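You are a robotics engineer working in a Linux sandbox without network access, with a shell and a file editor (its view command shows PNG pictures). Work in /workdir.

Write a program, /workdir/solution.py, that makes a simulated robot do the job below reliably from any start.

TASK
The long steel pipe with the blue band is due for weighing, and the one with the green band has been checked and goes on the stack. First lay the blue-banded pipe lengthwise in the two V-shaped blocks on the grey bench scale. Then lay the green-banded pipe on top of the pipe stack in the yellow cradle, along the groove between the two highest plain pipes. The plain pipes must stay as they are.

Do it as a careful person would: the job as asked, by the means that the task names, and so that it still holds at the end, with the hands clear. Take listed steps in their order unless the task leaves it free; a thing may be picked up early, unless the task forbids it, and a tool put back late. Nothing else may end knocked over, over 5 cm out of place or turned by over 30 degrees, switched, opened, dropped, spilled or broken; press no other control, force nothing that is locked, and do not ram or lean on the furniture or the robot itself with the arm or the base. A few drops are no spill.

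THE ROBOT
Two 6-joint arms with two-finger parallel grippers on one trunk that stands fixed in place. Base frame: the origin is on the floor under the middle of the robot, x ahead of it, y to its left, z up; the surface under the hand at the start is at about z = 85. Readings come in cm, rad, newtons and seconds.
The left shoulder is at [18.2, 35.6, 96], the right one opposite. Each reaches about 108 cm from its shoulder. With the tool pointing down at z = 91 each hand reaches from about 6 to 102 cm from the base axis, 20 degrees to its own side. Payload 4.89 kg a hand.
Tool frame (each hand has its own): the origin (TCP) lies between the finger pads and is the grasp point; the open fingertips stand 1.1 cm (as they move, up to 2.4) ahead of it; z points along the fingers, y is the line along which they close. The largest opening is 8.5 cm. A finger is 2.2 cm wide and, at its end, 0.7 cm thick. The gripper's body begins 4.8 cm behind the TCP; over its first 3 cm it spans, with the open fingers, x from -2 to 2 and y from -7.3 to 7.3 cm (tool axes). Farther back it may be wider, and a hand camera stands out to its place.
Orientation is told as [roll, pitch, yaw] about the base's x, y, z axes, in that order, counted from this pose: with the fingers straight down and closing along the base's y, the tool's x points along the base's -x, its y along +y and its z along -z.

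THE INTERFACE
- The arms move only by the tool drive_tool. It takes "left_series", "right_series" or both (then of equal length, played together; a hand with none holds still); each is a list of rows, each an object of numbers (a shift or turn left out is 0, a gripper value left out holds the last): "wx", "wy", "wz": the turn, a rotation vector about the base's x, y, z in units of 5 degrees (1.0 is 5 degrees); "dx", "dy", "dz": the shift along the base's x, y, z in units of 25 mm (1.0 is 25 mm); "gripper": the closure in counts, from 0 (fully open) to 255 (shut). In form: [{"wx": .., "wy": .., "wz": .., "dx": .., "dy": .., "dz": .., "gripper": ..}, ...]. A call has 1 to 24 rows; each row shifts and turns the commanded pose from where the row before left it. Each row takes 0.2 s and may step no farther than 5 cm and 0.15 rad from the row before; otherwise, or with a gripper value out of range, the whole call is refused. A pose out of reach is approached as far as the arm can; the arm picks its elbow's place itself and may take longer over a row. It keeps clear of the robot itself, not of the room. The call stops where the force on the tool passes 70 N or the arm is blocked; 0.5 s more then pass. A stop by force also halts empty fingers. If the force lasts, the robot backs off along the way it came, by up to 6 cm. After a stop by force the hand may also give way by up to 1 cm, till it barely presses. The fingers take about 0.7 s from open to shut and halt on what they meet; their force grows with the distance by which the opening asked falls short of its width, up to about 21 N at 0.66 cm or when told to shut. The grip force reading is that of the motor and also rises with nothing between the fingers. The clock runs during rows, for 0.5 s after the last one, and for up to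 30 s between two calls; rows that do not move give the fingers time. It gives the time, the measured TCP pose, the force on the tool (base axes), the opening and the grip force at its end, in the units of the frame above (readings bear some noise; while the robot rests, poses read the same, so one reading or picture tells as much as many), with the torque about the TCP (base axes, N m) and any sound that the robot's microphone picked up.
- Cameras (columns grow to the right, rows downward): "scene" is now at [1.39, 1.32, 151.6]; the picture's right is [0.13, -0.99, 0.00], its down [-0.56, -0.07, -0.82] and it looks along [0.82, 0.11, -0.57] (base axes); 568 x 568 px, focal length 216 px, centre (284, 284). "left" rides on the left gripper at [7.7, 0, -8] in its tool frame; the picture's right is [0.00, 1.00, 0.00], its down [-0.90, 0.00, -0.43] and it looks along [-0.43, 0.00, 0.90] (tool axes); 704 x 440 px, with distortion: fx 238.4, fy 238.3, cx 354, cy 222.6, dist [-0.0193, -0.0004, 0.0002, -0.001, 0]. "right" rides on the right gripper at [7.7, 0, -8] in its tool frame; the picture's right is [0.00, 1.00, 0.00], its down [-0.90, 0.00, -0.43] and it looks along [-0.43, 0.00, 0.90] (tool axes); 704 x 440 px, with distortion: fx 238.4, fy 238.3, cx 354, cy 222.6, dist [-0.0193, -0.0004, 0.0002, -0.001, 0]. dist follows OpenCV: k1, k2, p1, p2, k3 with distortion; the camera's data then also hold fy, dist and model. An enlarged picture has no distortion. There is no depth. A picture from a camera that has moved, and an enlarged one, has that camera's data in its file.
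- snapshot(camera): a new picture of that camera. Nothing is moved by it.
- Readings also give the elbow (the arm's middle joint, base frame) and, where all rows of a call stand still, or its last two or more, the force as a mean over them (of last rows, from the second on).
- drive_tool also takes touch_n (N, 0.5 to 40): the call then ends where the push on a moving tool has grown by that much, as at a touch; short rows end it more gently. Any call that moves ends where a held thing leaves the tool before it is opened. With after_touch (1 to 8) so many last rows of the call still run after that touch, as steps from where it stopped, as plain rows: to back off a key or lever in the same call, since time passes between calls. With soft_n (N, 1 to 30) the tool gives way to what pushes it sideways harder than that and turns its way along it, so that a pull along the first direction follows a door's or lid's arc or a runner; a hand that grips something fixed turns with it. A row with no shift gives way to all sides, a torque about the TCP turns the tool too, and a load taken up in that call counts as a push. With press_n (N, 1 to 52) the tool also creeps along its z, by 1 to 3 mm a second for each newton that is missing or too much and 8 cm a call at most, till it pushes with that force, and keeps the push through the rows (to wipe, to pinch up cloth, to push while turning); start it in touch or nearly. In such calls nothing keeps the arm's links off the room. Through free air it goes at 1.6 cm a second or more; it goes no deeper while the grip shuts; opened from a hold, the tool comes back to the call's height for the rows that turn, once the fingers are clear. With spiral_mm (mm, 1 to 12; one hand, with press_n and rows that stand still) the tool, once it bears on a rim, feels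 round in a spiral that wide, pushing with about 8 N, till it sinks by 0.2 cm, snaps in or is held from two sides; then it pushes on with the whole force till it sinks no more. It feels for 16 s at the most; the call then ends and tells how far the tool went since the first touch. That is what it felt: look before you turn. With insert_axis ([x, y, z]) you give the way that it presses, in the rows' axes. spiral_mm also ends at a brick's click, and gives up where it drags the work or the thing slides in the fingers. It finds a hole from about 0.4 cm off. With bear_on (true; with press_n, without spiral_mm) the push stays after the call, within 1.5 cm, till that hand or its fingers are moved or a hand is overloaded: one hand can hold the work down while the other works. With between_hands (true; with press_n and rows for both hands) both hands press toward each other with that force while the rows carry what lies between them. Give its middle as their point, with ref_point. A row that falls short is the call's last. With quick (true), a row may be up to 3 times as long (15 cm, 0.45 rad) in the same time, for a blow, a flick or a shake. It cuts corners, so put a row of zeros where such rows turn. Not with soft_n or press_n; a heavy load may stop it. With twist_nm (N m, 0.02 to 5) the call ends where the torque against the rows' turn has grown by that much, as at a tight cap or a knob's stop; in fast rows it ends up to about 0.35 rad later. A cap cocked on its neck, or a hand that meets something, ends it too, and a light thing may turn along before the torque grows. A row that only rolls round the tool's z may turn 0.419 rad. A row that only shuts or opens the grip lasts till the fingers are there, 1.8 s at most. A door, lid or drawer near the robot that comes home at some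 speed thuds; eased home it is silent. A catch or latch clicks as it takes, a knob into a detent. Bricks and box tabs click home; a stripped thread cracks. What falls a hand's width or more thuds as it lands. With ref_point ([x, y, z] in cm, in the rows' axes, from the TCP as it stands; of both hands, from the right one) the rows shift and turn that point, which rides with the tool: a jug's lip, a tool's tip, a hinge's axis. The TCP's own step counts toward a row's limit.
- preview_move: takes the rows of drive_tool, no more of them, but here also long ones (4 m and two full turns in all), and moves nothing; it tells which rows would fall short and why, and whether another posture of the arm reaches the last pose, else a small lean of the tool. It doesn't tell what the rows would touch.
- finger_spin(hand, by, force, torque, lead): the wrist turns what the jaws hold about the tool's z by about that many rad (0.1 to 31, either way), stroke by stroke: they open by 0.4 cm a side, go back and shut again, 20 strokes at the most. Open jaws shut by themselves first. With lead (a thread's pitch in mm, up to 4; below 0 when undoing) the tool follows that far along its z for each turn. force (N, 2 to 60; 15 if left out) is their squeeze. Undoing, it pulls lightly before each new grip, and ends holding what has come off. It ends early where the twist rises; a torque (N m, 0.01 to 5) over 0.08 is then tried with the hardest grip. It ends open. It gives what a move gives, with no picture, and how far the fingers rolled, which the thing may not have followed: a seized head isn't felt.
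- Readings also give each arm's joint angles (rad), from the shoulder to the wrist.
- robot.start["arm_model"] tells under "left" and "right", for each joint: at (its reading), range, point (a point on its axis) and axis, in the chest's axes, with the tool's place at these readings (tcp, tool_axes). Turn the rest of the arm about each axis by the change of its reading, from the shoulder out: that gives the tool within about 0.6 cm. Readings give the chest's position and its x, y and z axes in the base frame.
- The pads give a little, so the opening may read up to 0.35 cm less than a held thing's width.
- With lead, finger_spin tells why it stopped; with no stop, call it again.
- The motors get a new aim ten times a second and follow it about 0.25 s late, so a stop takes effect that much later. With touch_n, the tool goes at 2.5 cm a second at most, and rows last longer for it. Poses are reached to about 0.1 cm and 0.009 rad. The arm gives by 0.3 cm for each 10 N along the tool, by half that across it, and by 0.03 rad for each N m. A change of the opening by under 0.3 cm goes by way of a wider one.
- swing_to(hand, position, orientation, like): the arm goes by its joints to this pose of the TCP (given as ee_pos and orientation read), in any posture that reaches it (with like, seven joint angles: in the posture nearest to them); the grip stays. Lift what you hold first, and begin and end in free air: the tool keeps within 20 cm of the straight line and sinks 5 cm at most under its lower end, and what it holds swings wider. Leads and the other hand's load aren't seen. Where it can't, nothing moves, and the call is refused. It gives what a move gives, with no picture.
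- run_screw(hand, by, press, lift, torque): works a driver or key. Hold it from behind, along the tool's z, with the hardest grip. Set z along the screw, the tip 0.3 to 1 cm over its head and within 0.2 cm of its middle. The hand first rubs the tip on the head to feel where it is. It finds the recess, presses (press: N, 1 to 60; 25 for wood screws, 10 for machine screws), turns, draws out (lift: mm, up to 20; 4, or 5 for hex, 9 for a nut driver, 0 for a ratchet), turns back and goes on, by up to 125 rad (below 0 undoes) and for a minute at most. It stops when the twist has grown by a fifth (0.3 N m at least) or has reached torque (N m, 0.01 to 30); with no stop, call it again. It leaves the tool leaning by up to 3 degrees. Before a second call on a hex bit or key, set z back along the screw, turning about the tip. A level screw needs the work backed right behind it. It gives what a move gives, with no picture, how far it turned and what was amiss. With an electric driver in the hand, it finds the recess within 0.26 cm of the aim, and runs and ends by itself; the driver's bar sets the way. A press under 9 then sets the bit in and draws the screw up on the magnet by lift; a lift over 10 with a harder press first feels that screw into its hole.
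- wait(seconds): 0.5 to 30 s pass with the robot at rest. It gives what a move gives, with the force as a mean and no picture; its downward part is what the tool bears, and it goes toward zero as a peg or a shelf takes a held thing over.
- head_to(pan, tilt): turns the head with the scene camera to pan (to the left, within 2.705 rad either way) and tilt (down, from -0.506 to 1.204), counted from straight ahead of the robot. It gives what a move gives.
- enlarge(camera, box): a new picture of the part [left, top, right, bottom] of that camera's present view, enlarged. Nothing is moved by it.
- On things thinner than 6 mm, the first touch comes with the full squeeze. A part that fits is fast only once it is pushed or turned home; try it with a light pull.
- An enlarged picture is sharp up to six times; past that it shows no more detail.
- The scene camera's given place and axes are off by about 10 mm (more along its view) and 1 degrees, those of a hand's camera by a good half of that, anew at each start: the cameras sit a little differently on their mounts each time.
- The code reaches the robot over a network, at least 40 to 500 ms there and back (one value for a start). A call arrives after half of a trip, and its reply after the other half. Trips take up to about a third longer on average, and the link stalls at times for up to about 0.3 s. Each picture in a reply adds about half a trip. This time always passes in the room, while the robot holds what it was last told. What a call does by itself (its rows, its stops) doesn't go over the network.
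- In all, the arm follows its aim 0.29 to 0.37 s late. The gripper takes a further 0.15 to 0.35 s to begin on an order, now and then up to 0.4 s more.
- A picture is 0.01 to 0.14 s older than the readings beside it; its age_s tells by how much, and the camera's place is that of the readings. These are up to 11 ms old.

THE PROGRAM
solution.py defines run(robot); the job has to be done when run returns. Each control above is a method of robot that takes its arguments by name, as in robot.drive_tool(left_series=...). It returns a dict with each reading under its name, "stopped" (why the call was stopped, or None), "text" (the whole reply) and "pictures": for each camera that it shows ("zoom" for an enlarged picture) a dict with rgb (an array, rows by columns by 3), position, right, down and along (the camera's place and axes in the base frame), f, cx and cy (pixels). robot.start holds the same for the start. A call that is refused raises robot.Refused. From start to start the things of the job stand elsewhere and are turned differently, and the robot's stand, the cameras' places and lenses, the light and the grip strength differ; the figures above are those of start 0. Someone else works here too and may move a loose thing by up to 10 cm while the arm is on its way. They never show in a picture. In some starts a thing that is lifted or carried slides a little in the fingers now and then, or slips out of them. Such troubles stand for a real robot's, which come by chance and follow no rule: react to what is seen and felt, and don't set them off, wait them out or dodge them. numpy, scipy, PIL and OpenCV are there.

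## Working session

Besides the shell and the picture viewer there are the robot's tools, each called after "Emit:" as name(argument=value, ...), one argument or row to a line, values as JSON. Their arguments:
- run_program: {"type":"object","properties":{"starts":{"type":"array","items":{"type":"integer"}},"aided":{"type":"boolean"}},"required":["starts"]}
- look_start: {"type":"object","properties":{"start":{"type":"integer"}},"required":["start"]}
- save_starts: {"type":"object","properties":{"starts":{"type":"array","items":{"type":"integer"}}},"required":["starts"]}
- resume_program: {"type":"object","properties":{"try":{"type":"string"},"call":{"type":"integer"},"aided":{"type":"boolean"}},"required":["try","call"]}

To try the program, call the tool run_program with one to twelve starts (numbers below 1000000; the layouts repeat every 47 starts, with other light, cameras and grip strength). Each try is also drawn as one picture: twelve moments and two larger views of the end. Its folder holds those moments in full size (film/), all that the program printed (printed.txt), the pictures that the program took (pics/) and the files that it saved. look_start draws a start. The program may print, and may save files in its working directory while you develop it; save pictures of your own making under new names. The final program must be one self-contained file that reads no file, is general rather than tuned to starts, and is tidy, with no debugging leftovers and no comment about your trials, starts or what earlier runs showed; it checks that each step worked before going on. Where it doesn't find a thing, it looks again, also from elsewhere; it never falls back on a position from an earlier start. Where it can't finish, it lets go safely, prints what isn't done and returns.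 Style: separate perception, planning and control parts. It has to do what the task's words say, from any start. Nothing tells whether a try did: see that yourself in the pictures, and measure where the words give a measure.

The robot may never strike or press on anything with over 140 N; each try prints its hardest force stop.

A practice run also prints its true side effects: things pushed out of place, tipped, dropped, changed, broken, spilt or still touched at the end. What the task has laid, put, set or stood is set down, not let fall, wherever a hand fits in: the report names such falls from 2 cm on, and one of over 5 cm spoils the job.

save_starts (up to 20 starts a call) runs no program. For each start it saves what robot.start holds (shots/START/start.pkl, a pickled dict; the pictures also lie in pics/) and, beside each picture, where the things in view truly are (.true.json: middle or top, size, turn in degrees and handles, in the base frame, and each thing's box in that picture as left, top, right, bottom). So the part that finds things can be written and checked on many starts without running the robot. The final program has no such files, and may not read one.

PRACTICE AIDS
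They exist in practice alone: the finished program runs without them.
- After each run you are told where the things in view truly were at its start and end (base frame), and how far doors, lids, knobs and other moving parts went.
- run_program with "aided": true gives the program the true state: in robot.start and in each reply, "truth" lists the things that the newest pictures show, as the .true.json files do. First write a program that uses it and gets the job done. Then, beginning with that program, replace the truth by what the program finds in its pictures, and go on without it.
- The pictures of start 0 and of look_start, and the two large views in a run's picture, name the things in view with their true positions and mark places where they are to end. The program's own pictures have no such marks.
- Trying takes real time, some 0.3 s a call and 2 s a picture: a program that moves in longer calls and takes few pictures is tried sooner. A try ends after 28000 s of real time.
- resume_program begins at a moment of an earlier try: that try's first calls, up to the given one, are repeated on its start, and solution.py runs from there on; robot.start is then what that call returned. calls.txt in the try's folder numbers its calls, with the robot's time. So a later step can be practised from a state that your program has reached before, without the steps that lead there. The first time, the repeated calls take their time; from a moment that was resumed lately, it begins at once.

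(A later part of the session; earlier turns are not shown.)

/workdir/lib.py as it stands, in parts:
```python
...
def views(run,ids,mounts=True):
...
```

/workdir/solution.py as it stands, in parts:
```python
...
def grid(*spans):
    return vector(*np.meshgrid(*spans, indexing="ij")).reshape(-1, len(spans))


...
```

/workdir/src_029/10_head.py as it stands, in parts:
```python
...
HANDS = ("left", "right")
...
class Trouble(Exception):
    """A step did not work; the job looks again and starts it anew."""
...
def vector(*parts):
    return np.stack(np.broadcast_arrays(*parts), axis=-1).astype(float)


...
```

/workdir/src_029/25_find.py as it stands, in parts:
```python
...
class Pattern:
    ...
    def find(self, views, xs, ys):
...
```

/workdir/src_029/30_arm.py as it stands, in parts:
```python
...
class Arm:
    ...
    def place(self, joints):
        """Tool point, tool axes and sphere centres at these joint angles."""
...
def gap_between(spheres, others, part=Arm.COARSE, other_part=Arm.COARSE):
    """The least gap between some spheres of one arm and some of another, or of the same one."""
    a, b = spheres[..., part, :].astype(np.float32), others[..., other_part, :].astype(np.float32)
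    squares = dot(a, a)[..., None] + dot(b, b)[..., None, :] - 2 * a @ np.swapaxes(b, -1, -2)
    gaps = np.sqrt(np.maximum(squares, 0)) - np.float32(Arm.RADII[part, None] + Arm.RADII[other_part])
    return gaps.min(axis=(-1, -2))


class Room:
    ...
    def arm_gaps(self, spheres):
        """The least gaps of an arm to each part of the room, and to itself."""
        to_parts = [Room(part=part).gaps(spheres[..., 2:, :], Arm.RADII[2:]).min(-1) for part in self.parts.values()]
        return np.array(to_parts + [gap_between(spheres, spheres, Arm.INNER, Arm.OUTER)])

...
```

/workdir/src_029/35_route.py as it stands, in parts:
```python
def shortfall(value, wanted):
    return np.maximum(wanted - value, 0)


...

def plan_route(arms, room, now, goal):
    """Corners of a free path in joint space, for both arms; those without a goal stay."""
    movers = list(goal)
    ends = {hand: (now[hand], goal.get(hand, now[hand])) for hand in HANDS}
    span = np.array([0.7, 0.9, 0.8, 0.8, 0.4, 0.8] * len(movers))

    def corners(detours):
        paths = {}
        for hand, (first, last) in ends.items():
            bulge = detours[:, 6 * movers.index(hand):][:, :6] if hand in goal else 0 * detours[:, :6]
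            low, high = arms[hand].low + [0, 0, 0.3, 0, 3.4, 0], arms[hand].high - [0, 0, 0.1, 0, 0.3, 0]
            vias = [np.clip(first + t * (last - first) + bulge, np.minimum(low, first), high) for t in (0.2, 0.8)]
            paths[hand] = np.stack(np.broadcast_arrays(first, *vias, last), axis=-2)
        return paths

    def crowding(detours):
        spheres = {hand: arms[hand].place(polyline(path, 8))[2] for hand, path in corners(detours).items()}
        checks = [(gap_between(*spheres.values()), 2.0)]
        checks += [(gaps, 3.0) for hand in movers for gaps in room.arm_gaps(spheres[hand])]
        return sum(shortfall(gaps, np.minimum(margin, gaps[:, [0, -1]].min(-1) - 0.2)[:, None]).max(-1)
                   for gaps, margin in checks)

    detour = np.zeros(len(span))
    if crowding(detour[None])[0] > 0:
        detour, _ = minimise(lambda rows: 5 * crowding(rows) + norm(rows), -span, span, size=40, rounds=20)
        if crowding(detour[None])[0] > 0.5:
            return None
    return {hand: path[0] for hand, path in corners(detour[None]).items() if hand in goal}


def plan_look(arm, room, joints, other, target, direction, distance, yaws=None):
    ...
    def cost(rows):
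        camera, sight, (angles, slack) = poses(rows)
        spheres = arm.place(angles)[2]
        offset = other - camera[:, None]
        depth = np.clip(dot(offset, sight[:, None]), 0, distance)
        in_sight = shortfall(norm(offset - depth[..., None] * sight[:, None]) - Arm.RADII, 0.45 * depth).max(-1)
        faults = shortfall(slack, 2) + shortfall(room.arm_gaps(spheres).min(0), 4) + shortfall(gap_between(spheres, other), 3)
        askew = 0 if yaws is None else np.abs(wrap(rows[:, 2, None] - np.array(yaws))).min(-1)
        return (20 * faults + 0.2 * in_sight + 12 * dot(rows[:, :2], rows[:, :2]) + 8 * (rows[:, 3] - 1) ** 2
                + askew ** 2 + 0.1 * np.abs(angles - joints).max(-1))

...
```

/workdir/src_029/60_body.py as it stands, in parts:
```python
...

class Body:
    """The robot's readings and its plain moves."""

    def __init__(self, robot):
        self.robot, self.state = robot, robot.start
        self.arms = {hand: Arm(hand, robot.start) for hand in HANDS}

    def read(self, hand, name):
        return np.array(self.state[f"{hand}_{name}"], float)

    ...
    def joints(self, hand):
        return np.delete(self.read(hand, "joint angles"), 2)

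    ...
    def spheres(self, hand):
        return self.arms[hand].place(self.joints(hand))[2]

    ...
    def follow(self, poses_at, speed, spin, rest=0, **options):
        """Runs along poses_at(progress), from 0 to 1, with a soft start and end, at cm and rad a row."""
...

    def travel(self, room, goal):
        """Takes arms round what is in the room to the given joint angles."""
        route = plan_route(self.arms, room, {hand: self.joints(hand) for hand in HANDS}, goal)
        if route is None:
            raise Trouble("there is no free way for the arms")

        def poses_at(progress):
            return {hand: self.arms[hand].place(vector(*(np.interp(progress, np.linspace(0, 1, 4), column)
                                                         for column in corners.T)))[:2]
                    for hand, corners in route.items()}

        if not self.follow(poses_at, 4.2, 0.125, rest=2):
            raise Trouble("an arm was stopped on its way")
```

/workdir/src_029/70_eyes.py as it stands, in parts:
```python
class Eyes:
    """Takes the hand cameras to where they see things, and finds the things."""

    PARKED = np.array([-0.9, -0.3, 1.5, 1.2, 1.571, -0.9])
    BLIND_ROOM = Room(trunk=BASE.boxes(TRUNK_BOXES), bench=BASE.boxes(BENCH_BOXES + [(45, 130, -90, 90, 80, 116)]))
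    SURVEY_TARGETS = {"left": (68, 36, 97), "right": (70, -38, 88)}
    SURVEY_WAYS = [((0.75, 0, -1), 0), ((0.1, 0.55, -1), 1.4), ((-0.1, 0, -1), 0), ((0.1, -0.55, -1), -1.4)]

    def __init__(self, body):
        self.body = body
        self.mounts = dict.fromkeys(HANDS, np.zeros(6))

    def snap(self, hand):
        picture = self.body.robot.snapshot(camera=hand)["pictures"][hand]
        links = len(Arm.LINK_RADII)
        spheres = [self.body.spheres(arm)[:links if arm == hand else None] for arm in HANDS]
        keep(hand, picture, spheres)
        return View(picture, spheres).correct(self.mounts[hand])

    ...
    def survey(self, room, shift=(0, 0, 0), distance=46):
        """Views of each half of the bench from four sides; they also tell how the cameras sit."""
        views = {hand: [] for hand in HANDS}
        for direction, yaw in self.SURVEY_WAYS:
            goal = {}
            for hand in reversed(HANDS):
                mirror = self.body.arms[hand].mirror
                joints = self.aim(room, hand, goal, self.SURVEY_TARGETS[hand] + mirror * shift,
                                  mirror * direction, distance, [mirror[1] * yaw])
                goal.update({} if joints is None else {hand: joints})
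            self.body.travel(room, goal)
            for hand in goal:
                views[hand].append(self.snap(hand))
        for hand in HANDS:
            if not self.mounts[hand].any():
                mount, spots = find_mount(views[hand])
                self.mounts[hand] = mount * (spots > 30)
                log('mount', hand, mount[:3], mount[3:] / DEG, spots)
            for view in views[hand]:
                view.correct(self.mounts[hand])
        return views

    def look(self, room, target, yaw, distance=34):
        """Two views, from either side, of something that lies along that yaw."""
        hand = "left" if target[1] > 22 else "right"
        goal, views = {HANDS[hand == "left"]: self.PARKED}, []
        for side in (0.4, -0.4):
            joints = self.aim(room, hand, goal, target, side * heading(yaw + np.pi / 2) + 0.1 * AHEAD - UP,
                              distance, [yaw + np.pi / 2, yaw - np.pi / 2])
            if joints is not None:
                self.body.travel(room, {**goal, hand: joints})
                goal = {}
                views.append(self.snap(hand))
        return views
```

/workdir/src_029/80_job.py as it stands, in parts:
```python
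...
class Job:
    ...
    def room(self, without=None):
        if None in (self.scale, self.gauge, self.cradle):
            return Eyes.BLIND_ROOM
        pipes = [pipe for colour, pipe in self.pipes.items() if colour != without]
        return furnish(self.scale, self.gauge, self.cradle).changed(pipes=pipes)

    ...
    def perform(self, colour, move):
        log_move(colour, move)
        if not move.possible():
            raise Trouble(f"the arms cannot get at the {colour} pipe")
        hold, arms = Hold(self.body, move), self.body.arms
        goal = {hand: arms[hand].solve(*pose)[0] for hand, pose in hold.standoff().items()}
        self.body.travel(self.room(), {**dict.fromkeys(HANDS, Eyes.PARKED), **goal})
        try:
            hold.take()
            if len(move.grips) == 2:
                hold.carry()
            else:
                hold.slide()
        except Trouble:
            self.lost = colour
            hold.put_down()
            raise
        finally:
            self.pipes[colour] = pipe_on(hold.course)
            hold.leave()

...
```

```bash
cd /workdir; python - <<'E'
import re
def sub(f,a,b,n=1):
    s=open(f).read(); assert s.count(a)>=1,(f,a); s=s.replace(a,b) if n==0 else s.replace(a,b,n); open(f,'w').write(s)
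f='src/35_route.py'
sub(f,'''def plan_route(arms, room, now, goal):
    """Corners of a free path in joint space, for both arms; those without a goal stay."""''','''def plan_route(arms, room, now, goal, apart):
    """Corners of a free path in joint space that keeps the arms so far apart; an arm without a goal stays."""''')
sub(f,'arms[hand].high - [0, 0, 0.1, 0, 0.3, 0]','arms[hand].high - [0, 0, 0.1, 0, 0.45, 0]')
sub(f,'checks = [(gap_between(*spheres.values()), 2.0)]','checks = [(gap_between(*spheres.values()), apart)]')
sub(f,'''        faults = shortfall(slack, 2) + shortfall(room.arm_gaps(spheres).min(0), 4) + shortfall(gap_between(spheres, other), 3)
''','''        apart = gap_between(spheres, other)
        faults = shortfall(slack, 2) + shortfall(room.arm_gaps(spheres).min(0), 4) + shortfall(apart, 3)
        cramped = shortfall(apart, 8) + 10 * shortfall(2.5, angles[:, 4])
''')
sub(f,'return (20 * faults + 0.2 * in_sight','return (20 * faults + 2 * cramped + 0.2 * in_sight')
f='src/60_body.py'
s=open(f).read(); i=s.index('    def travel(')
s=s[:i]+'''    def travel(self, room, goal):
        """Takes arms to the given joint angles, if need be by way of the parked pose; tells whether they got there."""
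        return self._go_round(room, goal) or self._go_round(room, dict.fromkeys(HANDS, PARKED)) and self._go_round(room, goal)

    def _go_round(self, room, goal):
        now = {hand: self.joints(hand) for hand in HANDS}
        route = plan_route(self.arms, room, now, goal, 6.0) or plan_route(self.arms, room, now, goal, 2.0)
        if not route:
            log('NO ROUTE', now, goal)
            return False

        def poses_at(progress):
            return {hand: self.arms[hand].place(vector(*(np.interp(progress, np.linspace(0, 1, 4), column)
                                                         for column in corners.T)))[:2]
                    for hand, corners in route.items()}

        ran = self.follow(poses_at, 4.2, 0.125, rest=2)
        if self.state["stopped"]:
            raise Trouble("an arm was stopped on its way")
        return ran or all(np.abs(self.joints(hand) - goal[hand]).max() < 0.15 for hand in goal)
'''
s=s.replace('class Body:','PARKED = np.array([-0.9, -0.3, 1.5, 1.2, 1.571, -0.9])\n\n\nclass Body:')
open(f,'w').write(s)
f='src/70_eyes.py'
sub(f,'    PARKED = np.array([-0.9, -0.3, 1.5, 1.2, 1.571, -0.9])\n','')
sub(f,'self.PARKED','PARKED')
sub(f,'''            if joints is not None:
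                self.body.travel(room, {**goal, hand: joints})
''','''            if joints is not None and self.body.travel(room, {**goal, hand: joints}):
''')
f='src/80_job.py'
sub(f,'Eyes.PARKED','PARKED',0)
sub(f,'''        self.body.travel(self.room(), {**dict.fromkeys(HANDS, PARKED), **goal})
''','''        if not self.body.travel(self.room(), {**dict.fromkeys(HANDS, PARKED), **goal}):
            raise Trouble(f"the arms found no way to the {colour} pipe")
''')
E
cat src/25_find.py; cat final.py; grep -n "def rest" -A8 src/80_job.py
```

```text
def peaks(places, scores, count, apart):
    """The best places, each some way from the others."""
    found = []
    while len(found) < count and scores.max() > 0:
        found.append(places[np.argmax(scores)])
        scores = np.where(norm(places - found[-1]) < apart, 0, scores)
    return found


def pipe_skin(view, pipe, stations, shares, radius=PIPE_RADIUS):
    """Points on the side of pipes that a view sees; shares run from -1 to 1 between the two flanks."""
    side, top = (pipe.frame()[:, None, :, i] for i in (1, 2))
    offset = (view.origin - pipe.centre)[:, None]
    bearing = np.arctan2(dot(offset, top), dot(offset, side))
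    horizon = np.arccos(PIPE_RADIUS / np.maximum(np.hypot(dot(offset, top), dot(offset, side)), 5))
    stations, shares = grid(stations, shares).T
    angle = bearing + shares * horizon
    return pipe.line(stations) + radius * (scaled(np.cos(angle), side) + scaled(np.sin(angle), top))


def outline_match(view, pipe):
    """How well a view shows the flanks and rims of pipe poses."""
    flanks = [pipe_skin(view, pipe, np.linspace(-20, 20, 11), [-1, 1], PIPE_RADIUS + step) for step in (-0.3, 0.3)]
    edges, axis = view.contrast(*flanks).mean(-1), pipe.axis[:, None]
    for sign in (-1, 1):
        open_end = sign * dot((view.origin - pipe.centre)[:, None], axis) > PIPE_HALF
        rim = pipe_skin(view, pipe, [sign * PIPE_HALF], np.linspace(-0.7, 0.7, 5))
        rim = np.where(open_end[..., None], 2 * pipe.line([sign * PIPE_HALF]) - rim, rim)
        sight = unit(rim - view.origin)
        outwards = 0.3 * unit(axis - scaled(dot(axis, sight), sight))
        edges += 0.2 * view.contrast(rim - outwards, rim + outwards).mean(-1)
    return edges


def pipe_match(view, pipe, colour):
    """How well pipe poses, band ahead, agree with a view: for the band, the steel and the outline."""
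    def tone(name, stations):
        return view.sample(view.tones[name], pipe_skin(view, pipe, stations, [-0.75, -0.4, 0, 0.4, 0.75])).mean(-1)

    band = tone(colour, BAND_STATION + np.array([-0.8, 0, 0.8])) - tone(colour, BAND_STATION + np.array([-1.7, 1.7]))
    return vector(band, tone("steel", np.r_[np.linspace(-21, 15, 8), 20.5]), outline_match(view, pipe))


def find_pipe(views, colour, likely, other=None):
    """The pipe with this band, its axis pointing to the band; None unless two views show it well."""
    def pipes(rows):
        axis = heading(rows[:, 3], rows[:, 4])
        return Pipe(rows[:, :3] - BAND_STATION * axis, axis)

    def cost(rows):
        pipe = pipes(rows)
        sunk = shortfall(pipe.centre[:, 2] - PIPE_HALF * np.abs(pipe.axis[:, 2]), BENCH_Z + PIPE_RADIUS - 0.8)
        merged = shortfall(Room(other=[other]).gaps(pipe.line(np.linspace(-18, 18, 7)), PIPE_RADIUS), -1).max(-1)
        return sunk + merged - sum(pipe_match(view, pipe, colour) for view in views) @ [1.5, 0.7, 2.0]

    def fit(seed, reach, rounds):
        return minimise(cost, np.subtract(seed, reach), np.add(seed, reach), size=40, rounds=rounds)

    spots = grid(np.arange(20, 120, 2.0), np.arange(-80, 80, 2.0), np.arange(89, 116, 2.0))
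    votes = sum(view.sample(cv2.blur(view.tones[colour], (9, 9)), spots) for view in views)
    fits = [fit([*seed, 0, 0], [5, 5, 5, np.pi, 0.4], 25) for seed in peaks(spots, votes, 4, 7.0)]
    for axis in (likely.axis, -likely.axis):
        seed = [*likely.centre + BAND_STATION * axis, np.arctan2(axis[1], axis[0]), np.arcsin(axis[2])]
        fits.append(fit(seed, [3, 3, 1.5, 0.1, 0.05], 20))
    pipe = pipes(fit(min(fits, key=lambda found: found[1])[0], [1.5, 1.5, 1.5, 0.1, 0.1], 40)[0][None])
    band, steel, edges = np.sort(np.concatenate([pipe_match(view, pipe, colour) for view in views]).T)
    find_pipe.last = band, steel, edges
    return Pipe(pipe.centre[0], pipe.axis[0]) if band[-1] > 0.55 and steel[-2] > 0.35 and edges[-2] > 0.25 else None


class Pattern:
    """A fixture's looks in its own frame: patches of some paint, straight edges and the centres of pipes in it.

    It counts as found where the scores for paint and edges pass least; trust weighs the paint against the edges.
    """

    def __init__(self, patches, edges, least, pipes=(), trust=1.0):
        self.least, self.pipes, self.trust = least, np.reshape(pipes, (-1, 3)), trust
        self.patches = [(tone, weight, np.array(points, float)) for tone, weight, points in patches]
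        points = np.concatenate([np.linspace(first, last, 8)[1:-1] for first, last in edges])
        across = np.repeat([0.3 * unit(np.cross(UP, np.subtract(last, first))) for first, last in edges], 6, axis=0)
        self.edges = points - across, points + across

    def match(self, view, rows, blur=1):
        """The agreement of the paint and, in a sharp view, of the edges at rows of x, y and yaw."""
        def placed(points):
            return rows[:, None] * [1, 1, 0] + points @ turn(2, -rows[:, 2])

        paint = sum(weight * view.sample(cv2.blur(view.tones[tone], (blur, blur)) if blur > 1 else view.tones[tone],
                                         placed(points)).mean(-1) for tone, weight, points in self.patches)
        if blur > 1:
            return vector(paint, 0)
        edges = view.contrast(*map(placed, self.edges)).mean(-1)
        if len(self.pipes):
            pipes = Pipe(placed(self.pipes).reshape(-1, 3), np.repeat(heading(rows[:, 2]), len(self.pipes), axis=0))
            edges += 2 * outline_match(view, pipes).reshape(len(rows), -1).mean(-1)
        return vector(paint, edges)

    def find(self, views, xs, ys):
        places = grid(np.arange(*xs, 1.25), np.arange(*ys, 1.25), np.linspace(-0.36, 0.36, 9))
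        votes = np.concatenate([sum(self.match(view, part, 5)[:, 0] for view in views)
                                for part in np.array_split(places, 4)])
        reach = np.array([4, 4, 0.4])
        fits = [minimise(lambda rows: -sum(self.match(view, rows) for view in views) @ [self.trust, 2.0],
                         seed - reach, seed + reach, size=40, rounds=35) for seed in peaks(places, votes, 2, 4.0)]
        if not fits:
            return None
        best = min(fits, key=lambda fit: fit[1])[0]
        scores = np.concatenate([self.match(view, best[None]) for view in views])
        self.last = scores.T
        return Frame(best * [1, 1, 0], best[2]) if (scores.max(0) > self.least).all() else None


def outline(x0, x1, y0, y1, z):
    corners = [(x0, y1, z), (x0, y0, z), (x1, y0, z), (x1, y1, z)]
    return list(zip(corners, corners[1:] + corners[:1]))


def disc(x, y, z, radius):
    return np.array([x, y, z]) + radius * heading(np.arange(6) * np.pi / 3)


SCALE_LOOKS = Pattern(
    patches=[("yellow", 0.5, disc(-14.5, -12.5, 89.8, 0.9)), ("yellow", -0.5, disc(-14.5, -12.5, 89.8, 1.9)),
             ("green", 0.5, disc(-14.5, -16.5, 89.8, 0.9)), ("green", -0.5, disc(-14.5, -16.5, 89.8, 1.9))],
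    edges=outline(-11.5, 13.5, -19, 6, 90.2), least=(0.55, 0.15))
GAUGE_LOOKS = Pattern(
    patches=[("enamel", 1.0, grid(np.linspace(-24, 30, 7), [-4.3, 4.3], [87])),
             ("enamel", -0.7, grid([-24, -16, -8, 12, 20, 28], [-7.5, 7.5], [86])),
             ("green", 0.4, disc(1.5, -7.5, 88.5, 0.4))],
    edges=[((x, y, z), (x + 29, y, z)) for x in (-27, 5) for y in (-5.5, 5.5) for z in (85, 87)]
    + [((x, 0, 89), (x, y, 93.2)) for x in (-10.5, -7.5) for y in (-4.2, 4.2)]
    + [((-25, -6.5, 87), (-25, 6.5, 87))] + outline(-0.9, 4.1, -9.4, -5.5, 87.8)[:3],
    least=(0.4, 0.15), trust=0.25)
CRADLE_LOOKS = Pattern(
    patches=[("yellow", 1.0, grid([-15.7, -12.3, 12.3, 15.7], [-18.7, -17.2, 17.2, 18.7], [85.5])),
             ("yellow", -1.0, grid([-17.5, -10.5, 10.5, 17.5], [-18.7, 18.7], [85.5]))],
    edges=[edge for x in (-14, 14) for y in (-1, 1) for edge in outline(x - 2.5, x + 2.5, 19.4 * y, 16.6 * y, 85.5)[:3]],
    pipes=STACK_FACE, least=(0.05, 1.0))
import glob,re,ast
parts=[]
for f in sorted(glob.glob('/workdir/src/[0-9]*.py')):
    lines=[l for l in open(f).read().split('\n') if not re.match(r'\s*(trace\(|keep\(|log\(|report\(|log_move\(|find_pipe\.last|self\.last|search\.last)',l)]
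    parts.append('\n'.join(lines).strip('\n'))
s='\n\n\n'.join(parts)+'\n'
tree=ast.parse(s)
open('/workdir/solution.py','w').write(s)
import builtins
names={n.id for n in ast.walk(tree) if isinstance(n,ast.Name) and isinstance(n.ctx,ast.Load)}|{n.attr for n in ast.walk(tree) if isinstance(n,ast.Attribute)}
defs={n.name for n in ast.walk(tree) if isinstance(n,(ast.FunctionDef,ast.ClassDef))}|{n.id for n in ast.walk(tree) if isinstance(n,ast.Name) and isinstance(n.ctx,ast.Store)}
args={n.arg for n in ast.walk(tree) if isinstance(n,ast.arg)}
imps={a.asname or a.name for n in ast.walk(tree) if isinstance(n,(ast.Import,ast.ImportFrom)) for a in n.names}
exc={n.name for n in ast.walk(tree) if isinstance(n,ast.ExceptHandler)}
loads={n.id for n in ast.walk(tree) if isinstance(n,ast.Name) and isinstance(n.ctx,ast.Load)}
print('lines',s.count('\n'),'longest',max(map(len,s.split('\n'))))
print('unused',sorted((defs|imps)-names-{'_','run','__init__'}))
print('undefined',sorted(loads-defs-args-imps-exc-set(dir(builtins))))
13:def rested(pipe, lines):
14-    """The pipe at the exact height of the level rest it is seen to lie on: one of some lines, or the bench."""
15-    heights = [line.centre[2] for line in lines if seat_in(pipe, line) is not None]
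16-    if np.abs(pipe.line(np.array([-12.0, 12.0]))[:, 2] - BENCH_Z - PIPE_RADIUS).max() < 1.0:
17-        heights.append(BENCH_Z + PIPE_RADIUS)
18-    return Pipe(np.r_[pipe.centre[:2], heights[0]], unit(pipe.axis * [1, 1, 0])) if heights else pipe
19-
20-
21-class Job:
--
229:    def rest(self):
230-        try:
231-            self.body.travel(self.room(), dict.fromkeys(HANDS, PARKED))
232-        except Trouble as trouble:
233-            print(f"The arms stay where they are: {trouble}.")
234-
235-
236-def run(robot):
237-    job = Job(robot)
```

```bash
cd /workdir; cat src/20_view.py
```

```text
# ======================================================================================
# Perception
# ======================================================================================

class View:
    """One picture, freed of distortion and colour cast, with the place it was taken from."""

    def __init__(self, picture, arm_spheres=()):
        self.given = np.array(picture["position"]), np.c_[picture["right"], picture["down"], picture["along"]]
        self.origin, self.axes = self.given
        self.focal = np.array([picture["f"], picture.get("fy", picture["f"])])
        self.middle = np.array([picture["cx"], picture["cy"]])
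        rgb = np.ascontiguousarray(picture["rgb"], np.uint8)
        self.clear = np.ones(rgb.shape[:2], np.uint8)
        if "dist" in picture:
            matrix = np.r_[np.c_[np.diag(self.focal), self.middle], [UP]]
            rgb = cv2.undistort(rgb, matrix, np.array(picture["dist"], float))
            row, column = np.indices(self.clear.shape)
            self.clear[row > self.middle[1] + 34 + 0.7 * np.maximum(np.abs(column - self.middle[0]) - 135, 0)] = 0
        for spheres in arm_spheres:
            self._hide(spheres)
        self.grey = cv2.cvtColor(rgb, cv2.COLOR_RGB2GRAY)
        self.shade = np.log(self._balanced(rgb.astype(np.float32)) + 0.03)
        self.tones = self._tones()

    def _hide(self, spheres):
        for pixel, depth, radius in zip(*self.project(spheres), Arm.RADII):
            if depth > radius and np.abs(pixel).max() < 3000:
                cv2.circle(self.clear, pixel.astype(int).tolist(), int(1.15 * self.focal[0] * radius / depth), 0, -1)

    def _balanced(self, rgb):
        """Scales the channels so that the prevailing grey, the bench, is 1."""
        spots = grid(np.arange(30, 112, 0.7), np.arange(-95, 95, 0.7), [BENCH_Z])
        seen = (self.sample(self.clear, spots) > 0) & (unit(spots - self.origin)[:, 2] < -0.5)
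        pixels = self.sample(rgb, spots[seen]) if seen.sum() > 500 else rgb[self.clear > 0]
        pixels = pixels[(pixels.min(-1) > np.percentile(pixels.min(-1), 50)) & (pixels.max(-1) < 250)]
        tint = unit(np.median(pixels, axis=0))
        for limit in (0.12, 0.06):
            spread = norm(unit(pixels) - tint)
            grey = np.median(pixels[spread <= max(limit, np.percentile(spread, 20))], axis=0)
            tint = unit(grey)
        return rgb / grey.astype(np.float32)

    def _tones(self):
        """How much each pixel looks like each of the paints and metals that matter."""
        red, green, blue = np.moveaxis(cv2.GaussianBlur(self.shade, (0, 0), 0.7), -1, 0)
        light = (red + green + blue) / 3
        tones = {
            "green": ramp(green - np.maximum(red, blue), 0.2, 0.45),
            "blue": ramp(blue - red, 0.2, 0.5) * ramp(blue - green, 0.1, 0.25),
            "yellow": ramp(np.minimum(red, green) - blue, 0.25, 0.55) * ramp(red - green, 0.55, 0.35),
            "enamel": ramp(green - red, 0.1, 0.22) * ramp(green - blue, 0.0, 0.08),
            "steel": ramp(red - green, -0.01, 0.06) * ramp(red - blue, 0.45, 0.3) * ramp(light, -0.05, -0.4),
        }
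        return {name: (tone * self.clear).astype(np.float32) for name, tone in tones.items()}

    def contrast(self, inside, outside):
        """How unlike the picture is on the two sides of supposed edges, from 0 to 1."""
        step = norm(self.sample(self.shade, inside) - self.sample(self.shade, outside))
        return step / (step + 0.4) * self.sample(self.clear, inside) * self.sample(self.clear, outside)

    def correct(self, mount):
        """Applies the camera's shift and turn on its mount, both in its own axes."""
        origin, axes = self.given
        self.origin, self.axes = origin + axes @ mount[:3], axes @ Rotation.from_rotvec(mount[3:]).as_matrix()
        return self

    def project(self, points):
        local = (points - self.origin) @ self.axes
        return local[..., :2] / np.maximum(local[..., 2:], 1.0) * self.focal + self.middle, local[..., 2]

    def rays(self, pixels):
        flat = (np.asarray(pixels, float) - self.middle) / self.focal
        return unit(vector(flat[..., 0], flat[..., 1], 1) @ self.axes.T)

    def sample(self, layers, points):
        """The layers' values where these points show; nothing where they are hidden or out of view."""
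        pixels, depth = self.project(points)
        pixels = np.where(depth[..., None] > 1, pixels, -9).astype(np.float32)
        sheet = np.resize(pixels, (depth.size // 256 + 1, 256, 2))
        values = cv2.remap(layers, sheet, None, cv2.INTER_LINEAR).reshape((-1,) + layers.shape[2:])
        return values[:depth.size].reshape(depth.shape + layers.shape[2:])


def shared_spots(first, second):
    """Pixels of the same spots in two views, tracked in their projections onto the bench."""
    pitch = 0.2
    corner = (first.origin + second.origin) / 2 * [1, 1, 0] + [-45, -45, BENCH_Z]
    plane = corner + pitch * vector(*np.indices((450, 450))[::-1], 0)
    maps, usable = [], (plane[..., 0] > 28) & (plane[..., 0] < 112)
    for view in (first, second):
        grey = np.log(view.sample(view.grey.astype(np.float32), plane) + 20)
        detail = cv2.GaussianBlur(grey, (0, 0), 1.0) - cv2.GaussianBlur(grey, (0, 0), 6.0)
        detail /= np.sqrt(cv2.GaussianBlur(detail ** 2, (0, 0), 8.0)) + 0.02
        maps.append(np.clip(128 + 50 * detail, 0, 255).astype(np.uint8))
        usable &= (view.sample(view.clear, plane) > 0) & (unit(plane - view.origin)[..., 2] < -0.55)
    spots = cv2.goodFeaturesToTrack(maps[0], 400, 0.02, 8, blockSize=9,
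                                    mask=cv2.erode(usable.astype(np.uint8), np.ones((21, 21))))
    if spots is None:
        return np.zeros((0, 2)), np.zeros((0, 2))
    there, _, _ = cv2.calcOpticalFlowPyrLK(maps[0], maps[1], spots, None, winSize=(21, 21), maxLevel=2)
    back, _, _ = cv2.calcOpticalFlowPyrLK(maps[1], maps[0], there, None, winSize=(21, 21), maxLevel=2)
    alike = [np.corrcoef(*(cv2.getRectSubPix(m, (21, 21), p[0].tolist()).ravel() + np.linspace(0, 0.1, 441)
                           for m, p in zip(maps, pair)))[0, 1] for pair in zip(spots, there)]
    good = (norm(back - spots)[:, 0] < 0.5) & (np.array(alike) > 0.7)
    return tuple(view.project(corner + pitch * vector(*found[good, 0].T, 0))[0]
                 for view, found in ((first, spots), (second, there)))


def find_mount(views):
    """How a hand camera really sits on its mount: the correction that makes its views agree.

    Two sight lines of a spot have to meet, and those of most spots meet on the bench.
    """
    def misses(mount):
        for view in views:
            view.correct(mount)
        parts = []
        for first, second, (first_pixels, second_pixels) in pairs:
            a, b = (view.origin + scaled((BENCH_Z - view.origin[2]) / ray[:, 2], ray)
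                    for view, ray in ((first, first.rays(first_pixels)), (second, second.rays(second_pixels))))
            parallax = unit((a - first.origin) / (a - first.origin)[:, 2:] - (a - second.origin) / (a - second.origin)[:, 2:])
            parts.append(vector(np.cross(parallax, a - b)[:, 2], dot(parallax, a - b)))
        return np.concatenate(parts).ravel()

    mount, usual = np.zeros(6), np.array([0.6] * 3 + [0.6 * DEG] * 3)
    for scales in ((0.5, 0.15), (0.1, 0.05)):
        pairs = [(first, second, shared_spots(first.correct(mount), second.correct(mount)))
                 for i, first in enumerate(views) for second in views[:i]]
        for scale in scales:
            mount = least_squares(lambda guess: np.r_[misses(guess), 0.03 * guess / usual], mount,
                                  loss="cauchy", f_scale=scale, x_scale=usual).x
    return mount, np.count_nonzero(norm(misses(mount).reshape(-1, 2)) < 0.1)
```

```bash
cd /workdir; python - <<'E'
def sub(f,a,b,n=1):
    s=open(f).read(); assert s.count(a)>=1,(f,a); s=s.replace(a,b) if n==0 else s.replace(a,b,n); open(f,'w').write(s)
f='src/70_eyes.py'
sub(f,'''            self.body.travel(room, goal)
            for hand in goal:
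                views[hand].append(self.snap(hand))
''','''            if goal and self.body.travel(room, goal):
                for hand in goal:
                    views[hand].append(self.snap(hand))
''')
sub(f,'if not self.mounts[hand].any():','if len(views[hand]) > 1 and not self.mounts[hand].any():')
f='src/25_find.py'
sub(f,'''    spots = grid(np.arange(20, 120, 2.0)''','''    if len(views) < 2:
        return None
    spots = grid(np.arange(20, 120, 2.0)''')
sub(f,'''    def find(self, views, xs, ys):
''','''    def find(self, views, xs, ys):
        if not views:
            return None
''')
f='src/80_job.py'
sub(f,'''            self.body.travel(self.room(), dict.fromkeys(HANDS, PARKED))
        except''','''            if not self.body.travel(self.room(), dict.fromkeys(HANDS, PARKED)):
                raise Trouble("they found no way back")
        except''')
E
./mk.sh; python -c "import ast;ast.parse(open('solution.py').read())"; cat last.sh
```

```text
#!/bin/bash
ls -d runs/*/ | sort | tail -${1:-1}
```

Emit:
run_program(
  starts=[508,516,517,518,519,520,521,522,523,524,525,526],
  aided=true,
)

```text
start 508: the program ran to its end; ended at 560 s after 223 calls; force stops 0; side effects: none; picture: runs/034_start508/film.png
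truly, at the start (base frame, cm): blue-marked steel pipe middle [75.8, 50.0, 110.9], turned -90.0 degrees; scale cradle top [87.5, -40.5, 92.3], turned -90.0 degrees; green-marked steel pipe middle [77.9, -20.0, 94.4], turned 90.0 degrees; pipe stack top top [76.0, 50.0, 107.1], turned -90.0 degrees; gauge anvil middle [52.0, -20.0, 93.0], slid to -0.0 (shut 0.0, open 6.2)
truly, at the end (base frame, cm): blue-marked steel pipe middle [87.0, -40.5, 96.2], turned 90.0 degrees; scale cradle top [87.5, -40.5, 92.3], turned -90.0 degrees; green-marked steel pipe middle [76.2, 50.0, 110.9], turned -90.0 degrees
truly, parts that move: gauge anvil slides from 0 (shut) to 62 (open) mm: -0 at the start, -0 to -0 on the way, -0 at the end; tare key slides from 0 (shut) to 4 (open) mm: -0 at the start, -0 to -0 on the way, -0 at the end; scale power key slides from 0 (shut) to 4 (open) mm: -0 at the start, -0 to -0 on the way, -0 at the end; gauge power key slides from 0 (shut) to 4 (open) mm: -0 at the start, -0 to -0 on the way, -0 at the end; deburrer hood turns from 0 (shut) to 100 (open) degrees: -0 at the start, -0 to -0 on the way, -0 at the end; left bench drawer slides from 0 (shut) to 340 (open) mm: 0 at the start, 0 to 0 on the way, 0 at the end; degreaser spray trigger turns from 0 (shut) to 20 (open) degrees: -0 at the start, -0 to -0 on the way, -0 at the end; wire wheel turns from 0 (shut) to 360 (open) degrees: 0 at the start, 0 to 0 on the way, 0 at the end
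Done: the blue pipe lies in the scale's V-blocks and the green one on the stack.

start 516: the program ran to its end; ended at 569 s after 228 calls; force stops 0; side effects: none; picture: runs/034_start516/film.png
truly, at the start (base frame, cm): blue-marked steel pipe middle [80.8, 40.0, 110.9], turned -90.0 degrees; scale cradle top [93.9, -50.6, 92.3], turned -90.0 degrees; green-marked steel pipe middle [82.9, -33.5, 92.9], turned 39.0 degrees
truly, at the end (base frame, cm): blue-marked steel pipe middle [92.4, -50.6, 96.2], turned 90.0 degrees; scale cradle top [93.9, -50.6, 92.3], turned -90.0 degrees; green-marked steel pipe middle [81.0, 40.0, 111.0], turned -90.0 degrees
truly, parts that move: gauge anvil slides from 0 (shut) to 62 (open) mm: -0 at the start, -0 to -0 on the way, -0 at the end; gauge power key slides from 0 (shut) to 4 (open) mm: -0 at the start, -0 to -0 on the way, -0 at the end; tare key slides from 0 (shut) to 4 (open) mm: -0 at the start, -0 to -0 on the way, -0 at the end; scale power key slides from 0 (shut) to 4 (open) mm: -0 at the start, -0 to -0 on the way, -0 at the end; left bench drawer slides from 0 (shut) to 340 (open) mm: 0 at the start, 0 to 0 on the way, 0 at the end; deburrer hood turns from 0 (shut) to 100 (open) degrees: -0 at the start, -0 to -0 on the way, -0 at the end; degreaser spray trigger turns from 0 (shut) to 20 (open) degrees: -0 at the start, -0 to -0 on the way, -0 at the end; wire wheel turns from 0 (shut) to 360 (open) degrees: 0 at the start, 0 to 0 on the way, 0 at the end
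Done: the blue pipe lies in the scale's V-blocks and the green one on the stack.

start 517: the program ran to its end; ended at 501 s after 201 calls; force stops 0; side effects: none; picture: runs/034_start517/film.png
truly, at the start (base frame, cm): blue-marked steel pipe middle [75.8, 50.0, 110.9], turned -90.0 degrees; scale cradle top [74.0, -37.2, 92.3], turned -90.0 degrees; green-marked steel pipe middle [79.8, -20.0, 94.4], turned -90.0 degrees; pipe stack top top [76.0, 50.0, 107.1], turned -90.0 degrees; gauge anvil middle [52.0, -20.0, 93.0], slid to -0.0 (shut 0.0, open 6.2)
truly, at the end (base frame, cm): blue-marked steel pipe middle [74.0, -37.2, 96.2], turned 90.0 degrees; scale cradle top [74.0, -37.2, 92.3], turned -90.0 degrees; green-marked steel pipe middle [75.7, 50.0, 110.9], turned 90.0 degrees; scale power key middle [59.5, -53.7, 89.6], slid to -0.0 (shut 0.0, open 0.4); tare key middle [59.5, -49.7, 89.6], slid to -0.0 (shut 0.0, open 0.4)
truly, parts that move: gauge anvil slides from 0 (shut) to 62 (open) mm: -0 at the start, -0 to -0 on the way, -0 at the end; tare key slides from 0 (shut) to 4 (open) mm: -0 at the start, -0 to -0 on the way, -0 at the end; scale power key slides from 0 (shut) to 4 (open) mm: -0 at the start, -0 to -0 on the way, -0 at the end; gauge power key slides from 0 (shut) to 4 (open) mm: -0 at the start, -0 to -0 on the way, -0 at the end; deburrer hood turns from 0 (shut) to 100 (open) degrees: -0 at the start, -0 to -0 on the way, -0 at the end; left bench drawer slides from 0 (shut) to 340 (open) mm: 0 at the start, 0 to 0 on the way, 0 at the end; degreaser spray trigger turns from 0 (shut) to 20 (open) degrees: -0 at the start, -0 to -0 on the way, -0 at the end; wire wheel turns from 0 (shut) to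 360 (open) degrees: 0 at the start, 0 to 0 on the way, 0 at the end
Done: the blue pipe lies in the scale's V-blocks and the green one on the stack.

start 518: the program ran to its end; ended at 602 s after 226 calls; force stops 0; side effects: none; picture: runs/034_start518/film.png
truly, at the start (base frame, cm): blue-marked steel pipe middle [80.8, 45.0, 110.9], turned -90.0 degrees; scale cradle top [88.5, -45.5, 92.3], turned -90.0 degrees; green-marked steel pipe middle [84.8, -25.0, 94.4], turned -90.0 degrees; gauge anvil middle [57.0, -25.0, 93.0], slid to -0.0 (shut 0.0, open 6.2)
truly, at the end (base frame, cm): blue-marked steel pipe middle [88.8, -45.5, 96.2], turned 90.0 degrees; scale cradle top [88.5, -45.5, 92.3], turned -90.0 degrees; green-marked steel pipe middle [81.1, 45.0, 110.9], turned 90.0 degrees
truly, parts that move: gauge anvil slides from 0 (shut) to 62 (open) mm: -0 at the start, -0 to -0 on the way, -0 at the end; tare key slides from 0 (shut) to 4 (open) mm: -0 at the start, -0 to -0 on the way, -0 at the end; scale power key slides from 0 (shut) to 4 (open) mm: -0 at the start, -0 to -0 on the way, -0 at the end; gauge power key slides from 0 (shut) to 4 (open) mm: -0 at the start, -0 to -0 on the way, -0 at the end; left bench drawer slides from 0 (shut) to 340 (open) mm: 0 at the start, 0 to 0 on the way, 0 at the end; deburrer hood turns from 0 (shut) to 100 (open) degrees: -0 at the start, -0 to -0 on the way, -0 at the end; degreaser spray trigger turns from 0 (shut) to 20 (open) degrees: -0 at the start, -0 to -0 on the way, -0 at the end; wire wheel turns from 0 (shut) to 360 (open) degrees: 0 at the start, 0 to 0 on the way, 0 at the end
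Done: the blue pipe lies in the scale's V-blocks and the green one on the stack.

start 519: the program ran to its end; ended at 601 s after 252 calls; force stops 0; side effects: none; picture: runs/034_start519/film.png
truly, at the start (base frame, cm): blue-marked steel pipe middle [75.8, 45.0, 110.9], turned -90.0 degrees; scale cradle top [80.4, -45.5, 92.3], turned -90.0 degrees; green-marked steel pipe middle [78.8, -25.0, 94.4], turned 90.0 degrees; pipe stack top top [76.0, 45.0, 107.1], turned -90.0 degrees; gauge anvil middle [52.0, -25.0, 93.0], slid to -0.0 (shut 0.0, open 6.2)
truly, at the end (base frame, cm): blue-marked steel pipe middle [80.3, -45.5, 96.2], turned 90.0 degrees; scale cradle top [80.4, -45.5, 92.3], turned -90.0 degrees; green-marked steel pipe middle [76.3, 45.0, 111.0], turned -90.0 degrees
truly, parts that move: gauge anvil slides from 0 (shut) to 62 (open) mm: -0 at the start, -0 to -0 on the way, -0 at the end; tare key slides from 0 (shut) to 4 (open) mm: -0 at the start, -0 to -0 on the way, -0 at the end; gauge power key slides from 0 (shut) to 4 (open) mm: -0 at the start, -0 to -0 on the way, -0 at the end; scale power key slides from 0 (shut) to 4 (open) mm: -0 at the start, -0 to -0 on the way, -0 at the end; left bench drawer slides from 0 (shut) to 340 (open) mm: 0 at the start, 0 to 0 on the way, 0 at the end; deburrer hood turns from 0 (shut) to 100 (open) degrees: -0 at the start, -0 to -0 on the way, -0 at the end; wire wheel turns from 0 (shut) to 360 (open) degrees: 0 at the start, 0 to 0 on the way, 0 at the end; degreaser spray trigger turns from 0 (shut) to 20 (open) degrees: -0 at the start, -0 to -0 on the way, -0 at the end
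Looking again: the fingers did not get round the pipe.
Done: the blue pipe lies in the scale's V-blocks and the green one on the stack.

start 520: the program ran to its end; ended at 491 s after 204 calls; force stops 0; side effects: none; picture: runs/034_start520/film.png
truly, at the start (base frame, cm): blue-marked steel pipe middle [75.8, 45.0, 110.9], turned -90.0 degrees; scale cradle top [61.7, -45.5, 92.3], turned -90.0 degrees; green-marked steel pipe middle [79.8, -25.0, 94.4], turned -90.0 degrees; pipe stack top top [76.0, 45.0, 107.1], turned -90.0 degrees; gauge anvil middle [52.0, -25.0, 93.0], slid to -0.0 (shut 0.0, open 6.2)
truly, at the end (base frame, cm): blue-marked steel pipe middle [61.7, -45.5, 96.2], turned 90.0 degrees; green-marked steel pipe middle [75.6, 45.0, 111.0], turned 90.0 degrees; scale power key middle [47.2, -62.0, 89.6], slid to -0.0 (shut 0.0, open 0.4); tare key middle [47.2, -58.0, 89.6], slid to -0.0 (shut 0.0, open 0.4)
truly, parts that move: gauge anvil slides from 0 (shut) to 62 (open) mm: -0 at the start, -0 to -0 on the way, -0 at the end; tare key slides from 0 (shut) to 4 (open) mm: -0 at the start, -0 to -0 on the way, -0 at the end; scale power key slides from 0 (shut) to 4 (open) mm: -0 at the start, -0 to -0 on the way, -0 at the end; gauge power key slides from 0 (shut) to 4 (open) mm: -0 at the start, -0 to -0 on the way, -0 at the end; degreaser spray trigger turns from 0 (shut) to 20 (open) degrees: -0 at the start, -0 to -0 on the way, -0 at the end; left bench drawer slides from 0 (shut) to 340 (open) mm: 0 at the start, 0 to 0 on the way, 0 at the end; deburrer hood turns from 0 (shut) to 100 (open) degrees: -0 at the start, -0 to -0 on the way, -0 at the end; right bench drawer slides from 0 (shut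) to 340 (open) mm: 0 at the start, 0 to 0 on the way, 0 at the end
Done: the blue pipe lies in the scale's V-blocks and the green one on the stack.

start 521: the program ran to its end; ended at 586 s after 226 calls; force stops 0; side effects: none; picture: runs/034_start521/film.png
truly, at the start (base frame, cm): blue-marked steel pipe middle [75.8, 40.0, 110.9], turned -90.0 degrees; scale cradle top [74.0, -57.7, 92.3], turned -90.0 degrees; green-marked steel pipe middle [73.6, -26.6, 90.3], turned 169.0 degrees; gauge anvil middle [52.0, -30.0, 93.0], slid to -0.0 (shut 0.0, open 6.2)
truly, at the end (base frame, cm): blue-marked steel pipe middle [74.3, -57.7, 96.2], turned 90.0 degrees; scale cradle top [74.0, -57.7, 92.3], turned -90.0 degrees; green-marked steel pipe middle [76.2, 40.0, 110.9], turned 90.0 degrees; tare key middle [59.5, -70.2, 89.6], slid to -0.0 (shut 0.0, open 0.4); scale power key middle [59.5, -74.2, 89.6], slid to -0.0 (shut 0.0, open 0.4)
truly, parts that move: gauge anvil slides from 0 (shut) to 62 (open) mm: -0 at the start, -0 to -0 on the way, -0 at the end; tare key slides from 0 (shut) to 4 (open) mm: -0 at the start, -0 to -0 on the way, -0 at the end; scale power key slides from 0 (shut) to 4 (open) mm: -0 at the start, -0 to -0 on the way, -0 at the end; gauge power key slides from 0 (shut) to 4 (open) mm: -0 at the start, -0 to -0 on the way, -0 at the end; degreaser spray trigger turns from 0 (shut) to 20 (open) degrees: -0 at the start, -0 to -0 on the way, -0 at the end; left bench drawer slides from 0 (shut) to 340 (open) mm: 0 at the start, 0 to 0 on the way, 0 at the end; deburrer hood turns from 0 (shut) to 100 (open) degrees: -0 at the start, -0 to -0 on the way, -0 at the end; deburrer switch turns from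 -9 (shut) to 9 (open) degrees: -9 at the start, -9 to -9 on the way, -9 at the end
Done: the blue pipe lies in the scale's V-blocks and the green one on the stack.

start 522: the program ran to its end; ended at 580 s after 243 calls; force stops 0; side effects: none; picture: runs/034_start522/film.png
truly, at the start (base frame, cm): blue-marked steel pipe middle [80.8, 45.0, 110.9], turned -90.0 degrees; scale cradle top [89.4, -45.5, 92.3], turned -90.0 degrees; green-marked steel pipe middle [80.6, -25.0, 94.4], turned -90.0 degrees; pipe stack top top [81.0, 45.0, 107.1], turned -90.0 degrees
truly, at the end (base frame, cm): blue-marked steel pipe middle [90.5, -45.5, 96.2], turned 90.0 degrees; scale cradle top [89.4, -45.5, 92.3], turned -90.0 degrees; green-marked steel pipe middle [80.8, 45.0, 111.0], turned 90.0 degrees
truly, parts that move: gauge anvil slides from 0 (shut) to 62 (open) mm: -0 at the start, -0 to -0 on the way, -0 at the end; tare key slides from 0 (shut) to 4 (open) mm: -0 at the start, -0 to -0 on the way, -0 at the end; scale power key slides from 0 (shut) to 4 (open) mm: -0 at the start, -0 to -0 on the way, -0 at the end; gauge power key slides from 0 (shut) to 4 (open) mm: -0 at the start, -0 to -0 on the way, -0 at the end; left bench drawer slides from 0 (shut) to 340 (open) mm: 0 at the start, 0 to 0 on the way, 0 at the end; deburrer hood turns from 0 (shut) to 100 (open) degrees: -0 at the start, -0 to -0 on the way, -0 at the end; degreaser spray trigger turns from 0 (shut) to 20 (open) degrees: -0 at the start, -0 to -0 on the way, -0 at the end; wire wheel turns from 0 (shut) to 360 (open) degrees: 0 at the start, 0 to 0 on the way, 0 at the end
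Done: the blue pipe lies in the scale's V-blocks and the green one on the stack.

start 523: the program ran to its end; ended at 659 s after 255 calls; force stops 0; side effects: none; picture: runs/034_start523/film.png
truly, at the start (base frame, cm): blue-marked steel pipe middle [75.8, 40.0, 110.9], turned -90.0 degrees; scale cradle top [89.1, -50.5, 92.3], turned -90.0 degrees; green-marked steel pipe middle [79.8, -30.0, 94.4], turned -90.0 degrees; pipe stack top top [76.0, 40.0, 107.1], turned -90.0 degrees; gauge anvil middle [52.0, -30.0, 93.0], slid to -0.0 (shut 0.0, open 6.2)
truly, at the end (base frame, cm): blue-marked steel pipe middle [86.9, -50.5, 96.2], turned 90.0 degrees; scale cradle top [89.1, -50.5, 92.3], turned -90.0 degrees; green-marked steel pipe middle [75.9, 40.0, 110.9], turned 90.0 degrees
truly, parts that move: gauge anvil slides from 0 (shut) to 62 (open) mm: -0 at the start, -0 to -0 on the way, -0 at the end; gauge power key slides from 0 (shut) to 4 (open) mm: -0 at the start, -0 to -0 on the way, -0 at the end; tare key slides from 0 (shut) to 4 (open) mm: -0 at the start, -0 to -0 on the way, -0 at the end; scale power key slides from 0 (shut) to 4 (open) mm: -0 at the start, -0 to -0 on the way, -0 at the end; degreaser spray trigger turns from 0 (shut) to 20 (open) degrees: -0 at the start, -0 to -0 on the way, -0 at the end; left bench drawer slides from 0 (shut) to 340 (open) mm: 0 at the start, 0 to 0 on the way, 0 at the end; deburrer hood turns from 0 (shut) to 100 (open) degrees: -0 at the start, -0 to -0 on the way, -0 at the end; wire wheel turns from 0 (shut) to 360 (open) degrees: 0 at the start, 0 to 0 on the way, 0 at the end
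Looking again: the pipe slipped out of a hand.
Done: the blue pipe lies in the scale's V-blocks and the green one on the stack.

start 524: the program ran to its end; ended at 695 s after 290 calls; force stops 1, the hardest at 70 N; side effects: none; picture: runs/034_start524/film.png
truly, at the start (base frame, cm): blue-marked steel pipe middle [80.8, 45.0, 110.9], turned -90.0 degrees; scale cradle top [64.5, -45.5, 92.3], turned -90.0 degrees; green-marked steel pipe middle [83.7, -25.0, 94.4], turned -90.0 degrees
truly, at the end (base frame, cm): blue-marked steel pipe middle [65.6, -45.5, 96.2], turned 90.0 degrees; scale cradle top [64.5, -45.5, 92.3], turned -90.0 degrees; green-marked steel pipe middle [80.6, 45.0, 110.9], turned 90.0 degrees; scale power key middle [50.0, -62.0, 89.6], slid to -0.0 (shut 0.0, open 0.4); tare key middle [50.0, -58.0, 89.6], slid to -0.0 (shut 0.0, open 0.4)
truly, parts that move: gauge anvil slides from 0 (shut) to 62 (open) mm: -0 at the start, -0 to -0 on the way, -0 at the end; tare key slides from 0 (shut) to 4 (open) mm: -0 at the start, -0 to -0 on the way, -0 at the end; scale power key slides from 0 (shut) to 4 (open) mm: -0 at the start, -0 to -0 on the way, -0 at the end; gauge power key slides from 0 (shut) to 4 (open) mm: -0 at the start, -0 to -0 on the way, -0 at the end; left bench drawer slides from 0 (shut) to 340 (open) mm: 0 at the start, 0 to 0 on the way, 0 at the end; deburrer switch turns from -9 (shut) to 9 (open) degrees: -9 at the start, -9 to -9 on the way, -9 at the end; deburrer hood turns from 0 (shut) to 100 (open) degrees: -0 at the start, -0 to -0 on the way, -0 at the end; right bench drawer slides from 0 (shut) to 340 (open) mm: 0 at the start, 0 to 0 on the way, 0 at the end
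Looking again: the pipe slipped out of a hand.
Looking again: the jaws did not jam on the pipe.
Done: the blue pipe lies in the scale's V-blocks and the green one on the stack.

start 525: the program ran to its end; ended at 537 s after 226 calls; force stops 0; side effects: none; picture: runs/034_start525/film.png
truly, at the start (base frame, cm): blue-marked steel pipe middle [75.8, 45.0, 110.9], turned -90.0 degrees; scale cradle top [83.1, -45.5, 92.3], turned -90.0 degrees; green-marked steel pipe middle [75.6, -25.0, 94.4], turned 90.0 degrees
truly, at the end (base frame, cm): blue-marked steel pipe middle [83.3, -45.5, 96.2], turned 90.0 degrees; scale cradle top [83.1, -45.5, 92.3], turned -90.0 degrees; green-marked steel pipe middle [76.1, 45.0, 111.0], turned -90.0 degrees
truly, parts that move: gauge anvil slides from 0 (shut) to 62 (open) mm: -0 at the start, -0 to -0 on the way, -0 at the end; tare key slides from 0 (shut) to 4 (open) mm: -0 at the start, -0 to -0 on the way, -0 at the end; gauge power key slides from 0 (shut) to 4 (open) mm: -0 at the start, -0 to -0 on the way, -0 at the end; scale power key slides from 0 (shut) to 4 (open) mm: -0 at the start, -0 to -0 on the way, -0 at the end; left bench drawer slides from 0 (shut) to 340 (open) mm: 0 at the start, 0 to 0 on the way, 0 at the end; deburrer hood turns from 0 (shut) to 100 (open) degrees: -0 at the start, -0 to -0 on the way, -0 at the end; degreaser spray trigger turns from 0 (shut) to 20 (open) degrees: -0 at the start, -0 to -0 on the way, -0 at the end; wire wheel turns from 0 (shut) to 360 (open) degrees: 0 at the start, 0 to 0 on the way, 0 at the end
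Done: the blue pipe lies in the scale's V-blocks and the green one on the stack.

start 526: the program ran to its end; ended at 559 s after 237 calls; force stops 1, the hardest at 70 N; side effects: none; picture: runs/034_start526/film.png
truly, at the start (base frame, cm): blue-marked steel pipe middle [75.8, 40.0, 110.9], turned -90.0 degrees; scale cradle top [90.8, -50.6, 92.3], turned -90.0 degrees; green-marked steel pipe middle [79.8, -33.8, 92.6], turned -105.0 degrees
truly, at the end (base frame, cm): blue-marked steel pipe middle [87.1, -50.6, 96.2], turned 90.0 degrees; scale cradle top [90.8, -50.6, 92.3], turned -90.0 degrees; green-marked steel pipe middle [75.8, 40.0, 110.9], turned 90.0 degrees
truly, parts that move: gauge anvil slides from 0 (shut) to 62 (open) mm: -0 at the start, -0 to -0 on the way, -0 at the end; gauge power key slides from 0 (shut) to 4 (open) mm: -0 at the start, -0 to -0 on the way, -0 at the end; tare key slides from 0 (shut) to 4 (open) mm: -0 at the start, -0 to -0 on the way, -0 at the end; scale power key slides from 0 (shut) to 4 (open) mm: -0 at the start, -0 to -0 on the way, -0 at the end; degreaser spray trigger turns from 0 (shut) to 20 (open) degrees: -0 at the start, -0 to -0 on the way, -0 at the end; left bench drawer slides from 0 (shut) to 340 (open) mm: 0 at the start, 0 to 0 on the way, 0 at the end; deburrer hood turns from 0 (shut) to 100 (open) degrees: -0 at the start, -0 to -0 on the way, -0 at the end; wire wheel turns from 0 (shut) to 360 (open) degrees: 0 at the start, 0 to 0 on the way, 0 at the end
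Done: the blue pipe lies in the scale's V-blocks and the green one on the stack.
```

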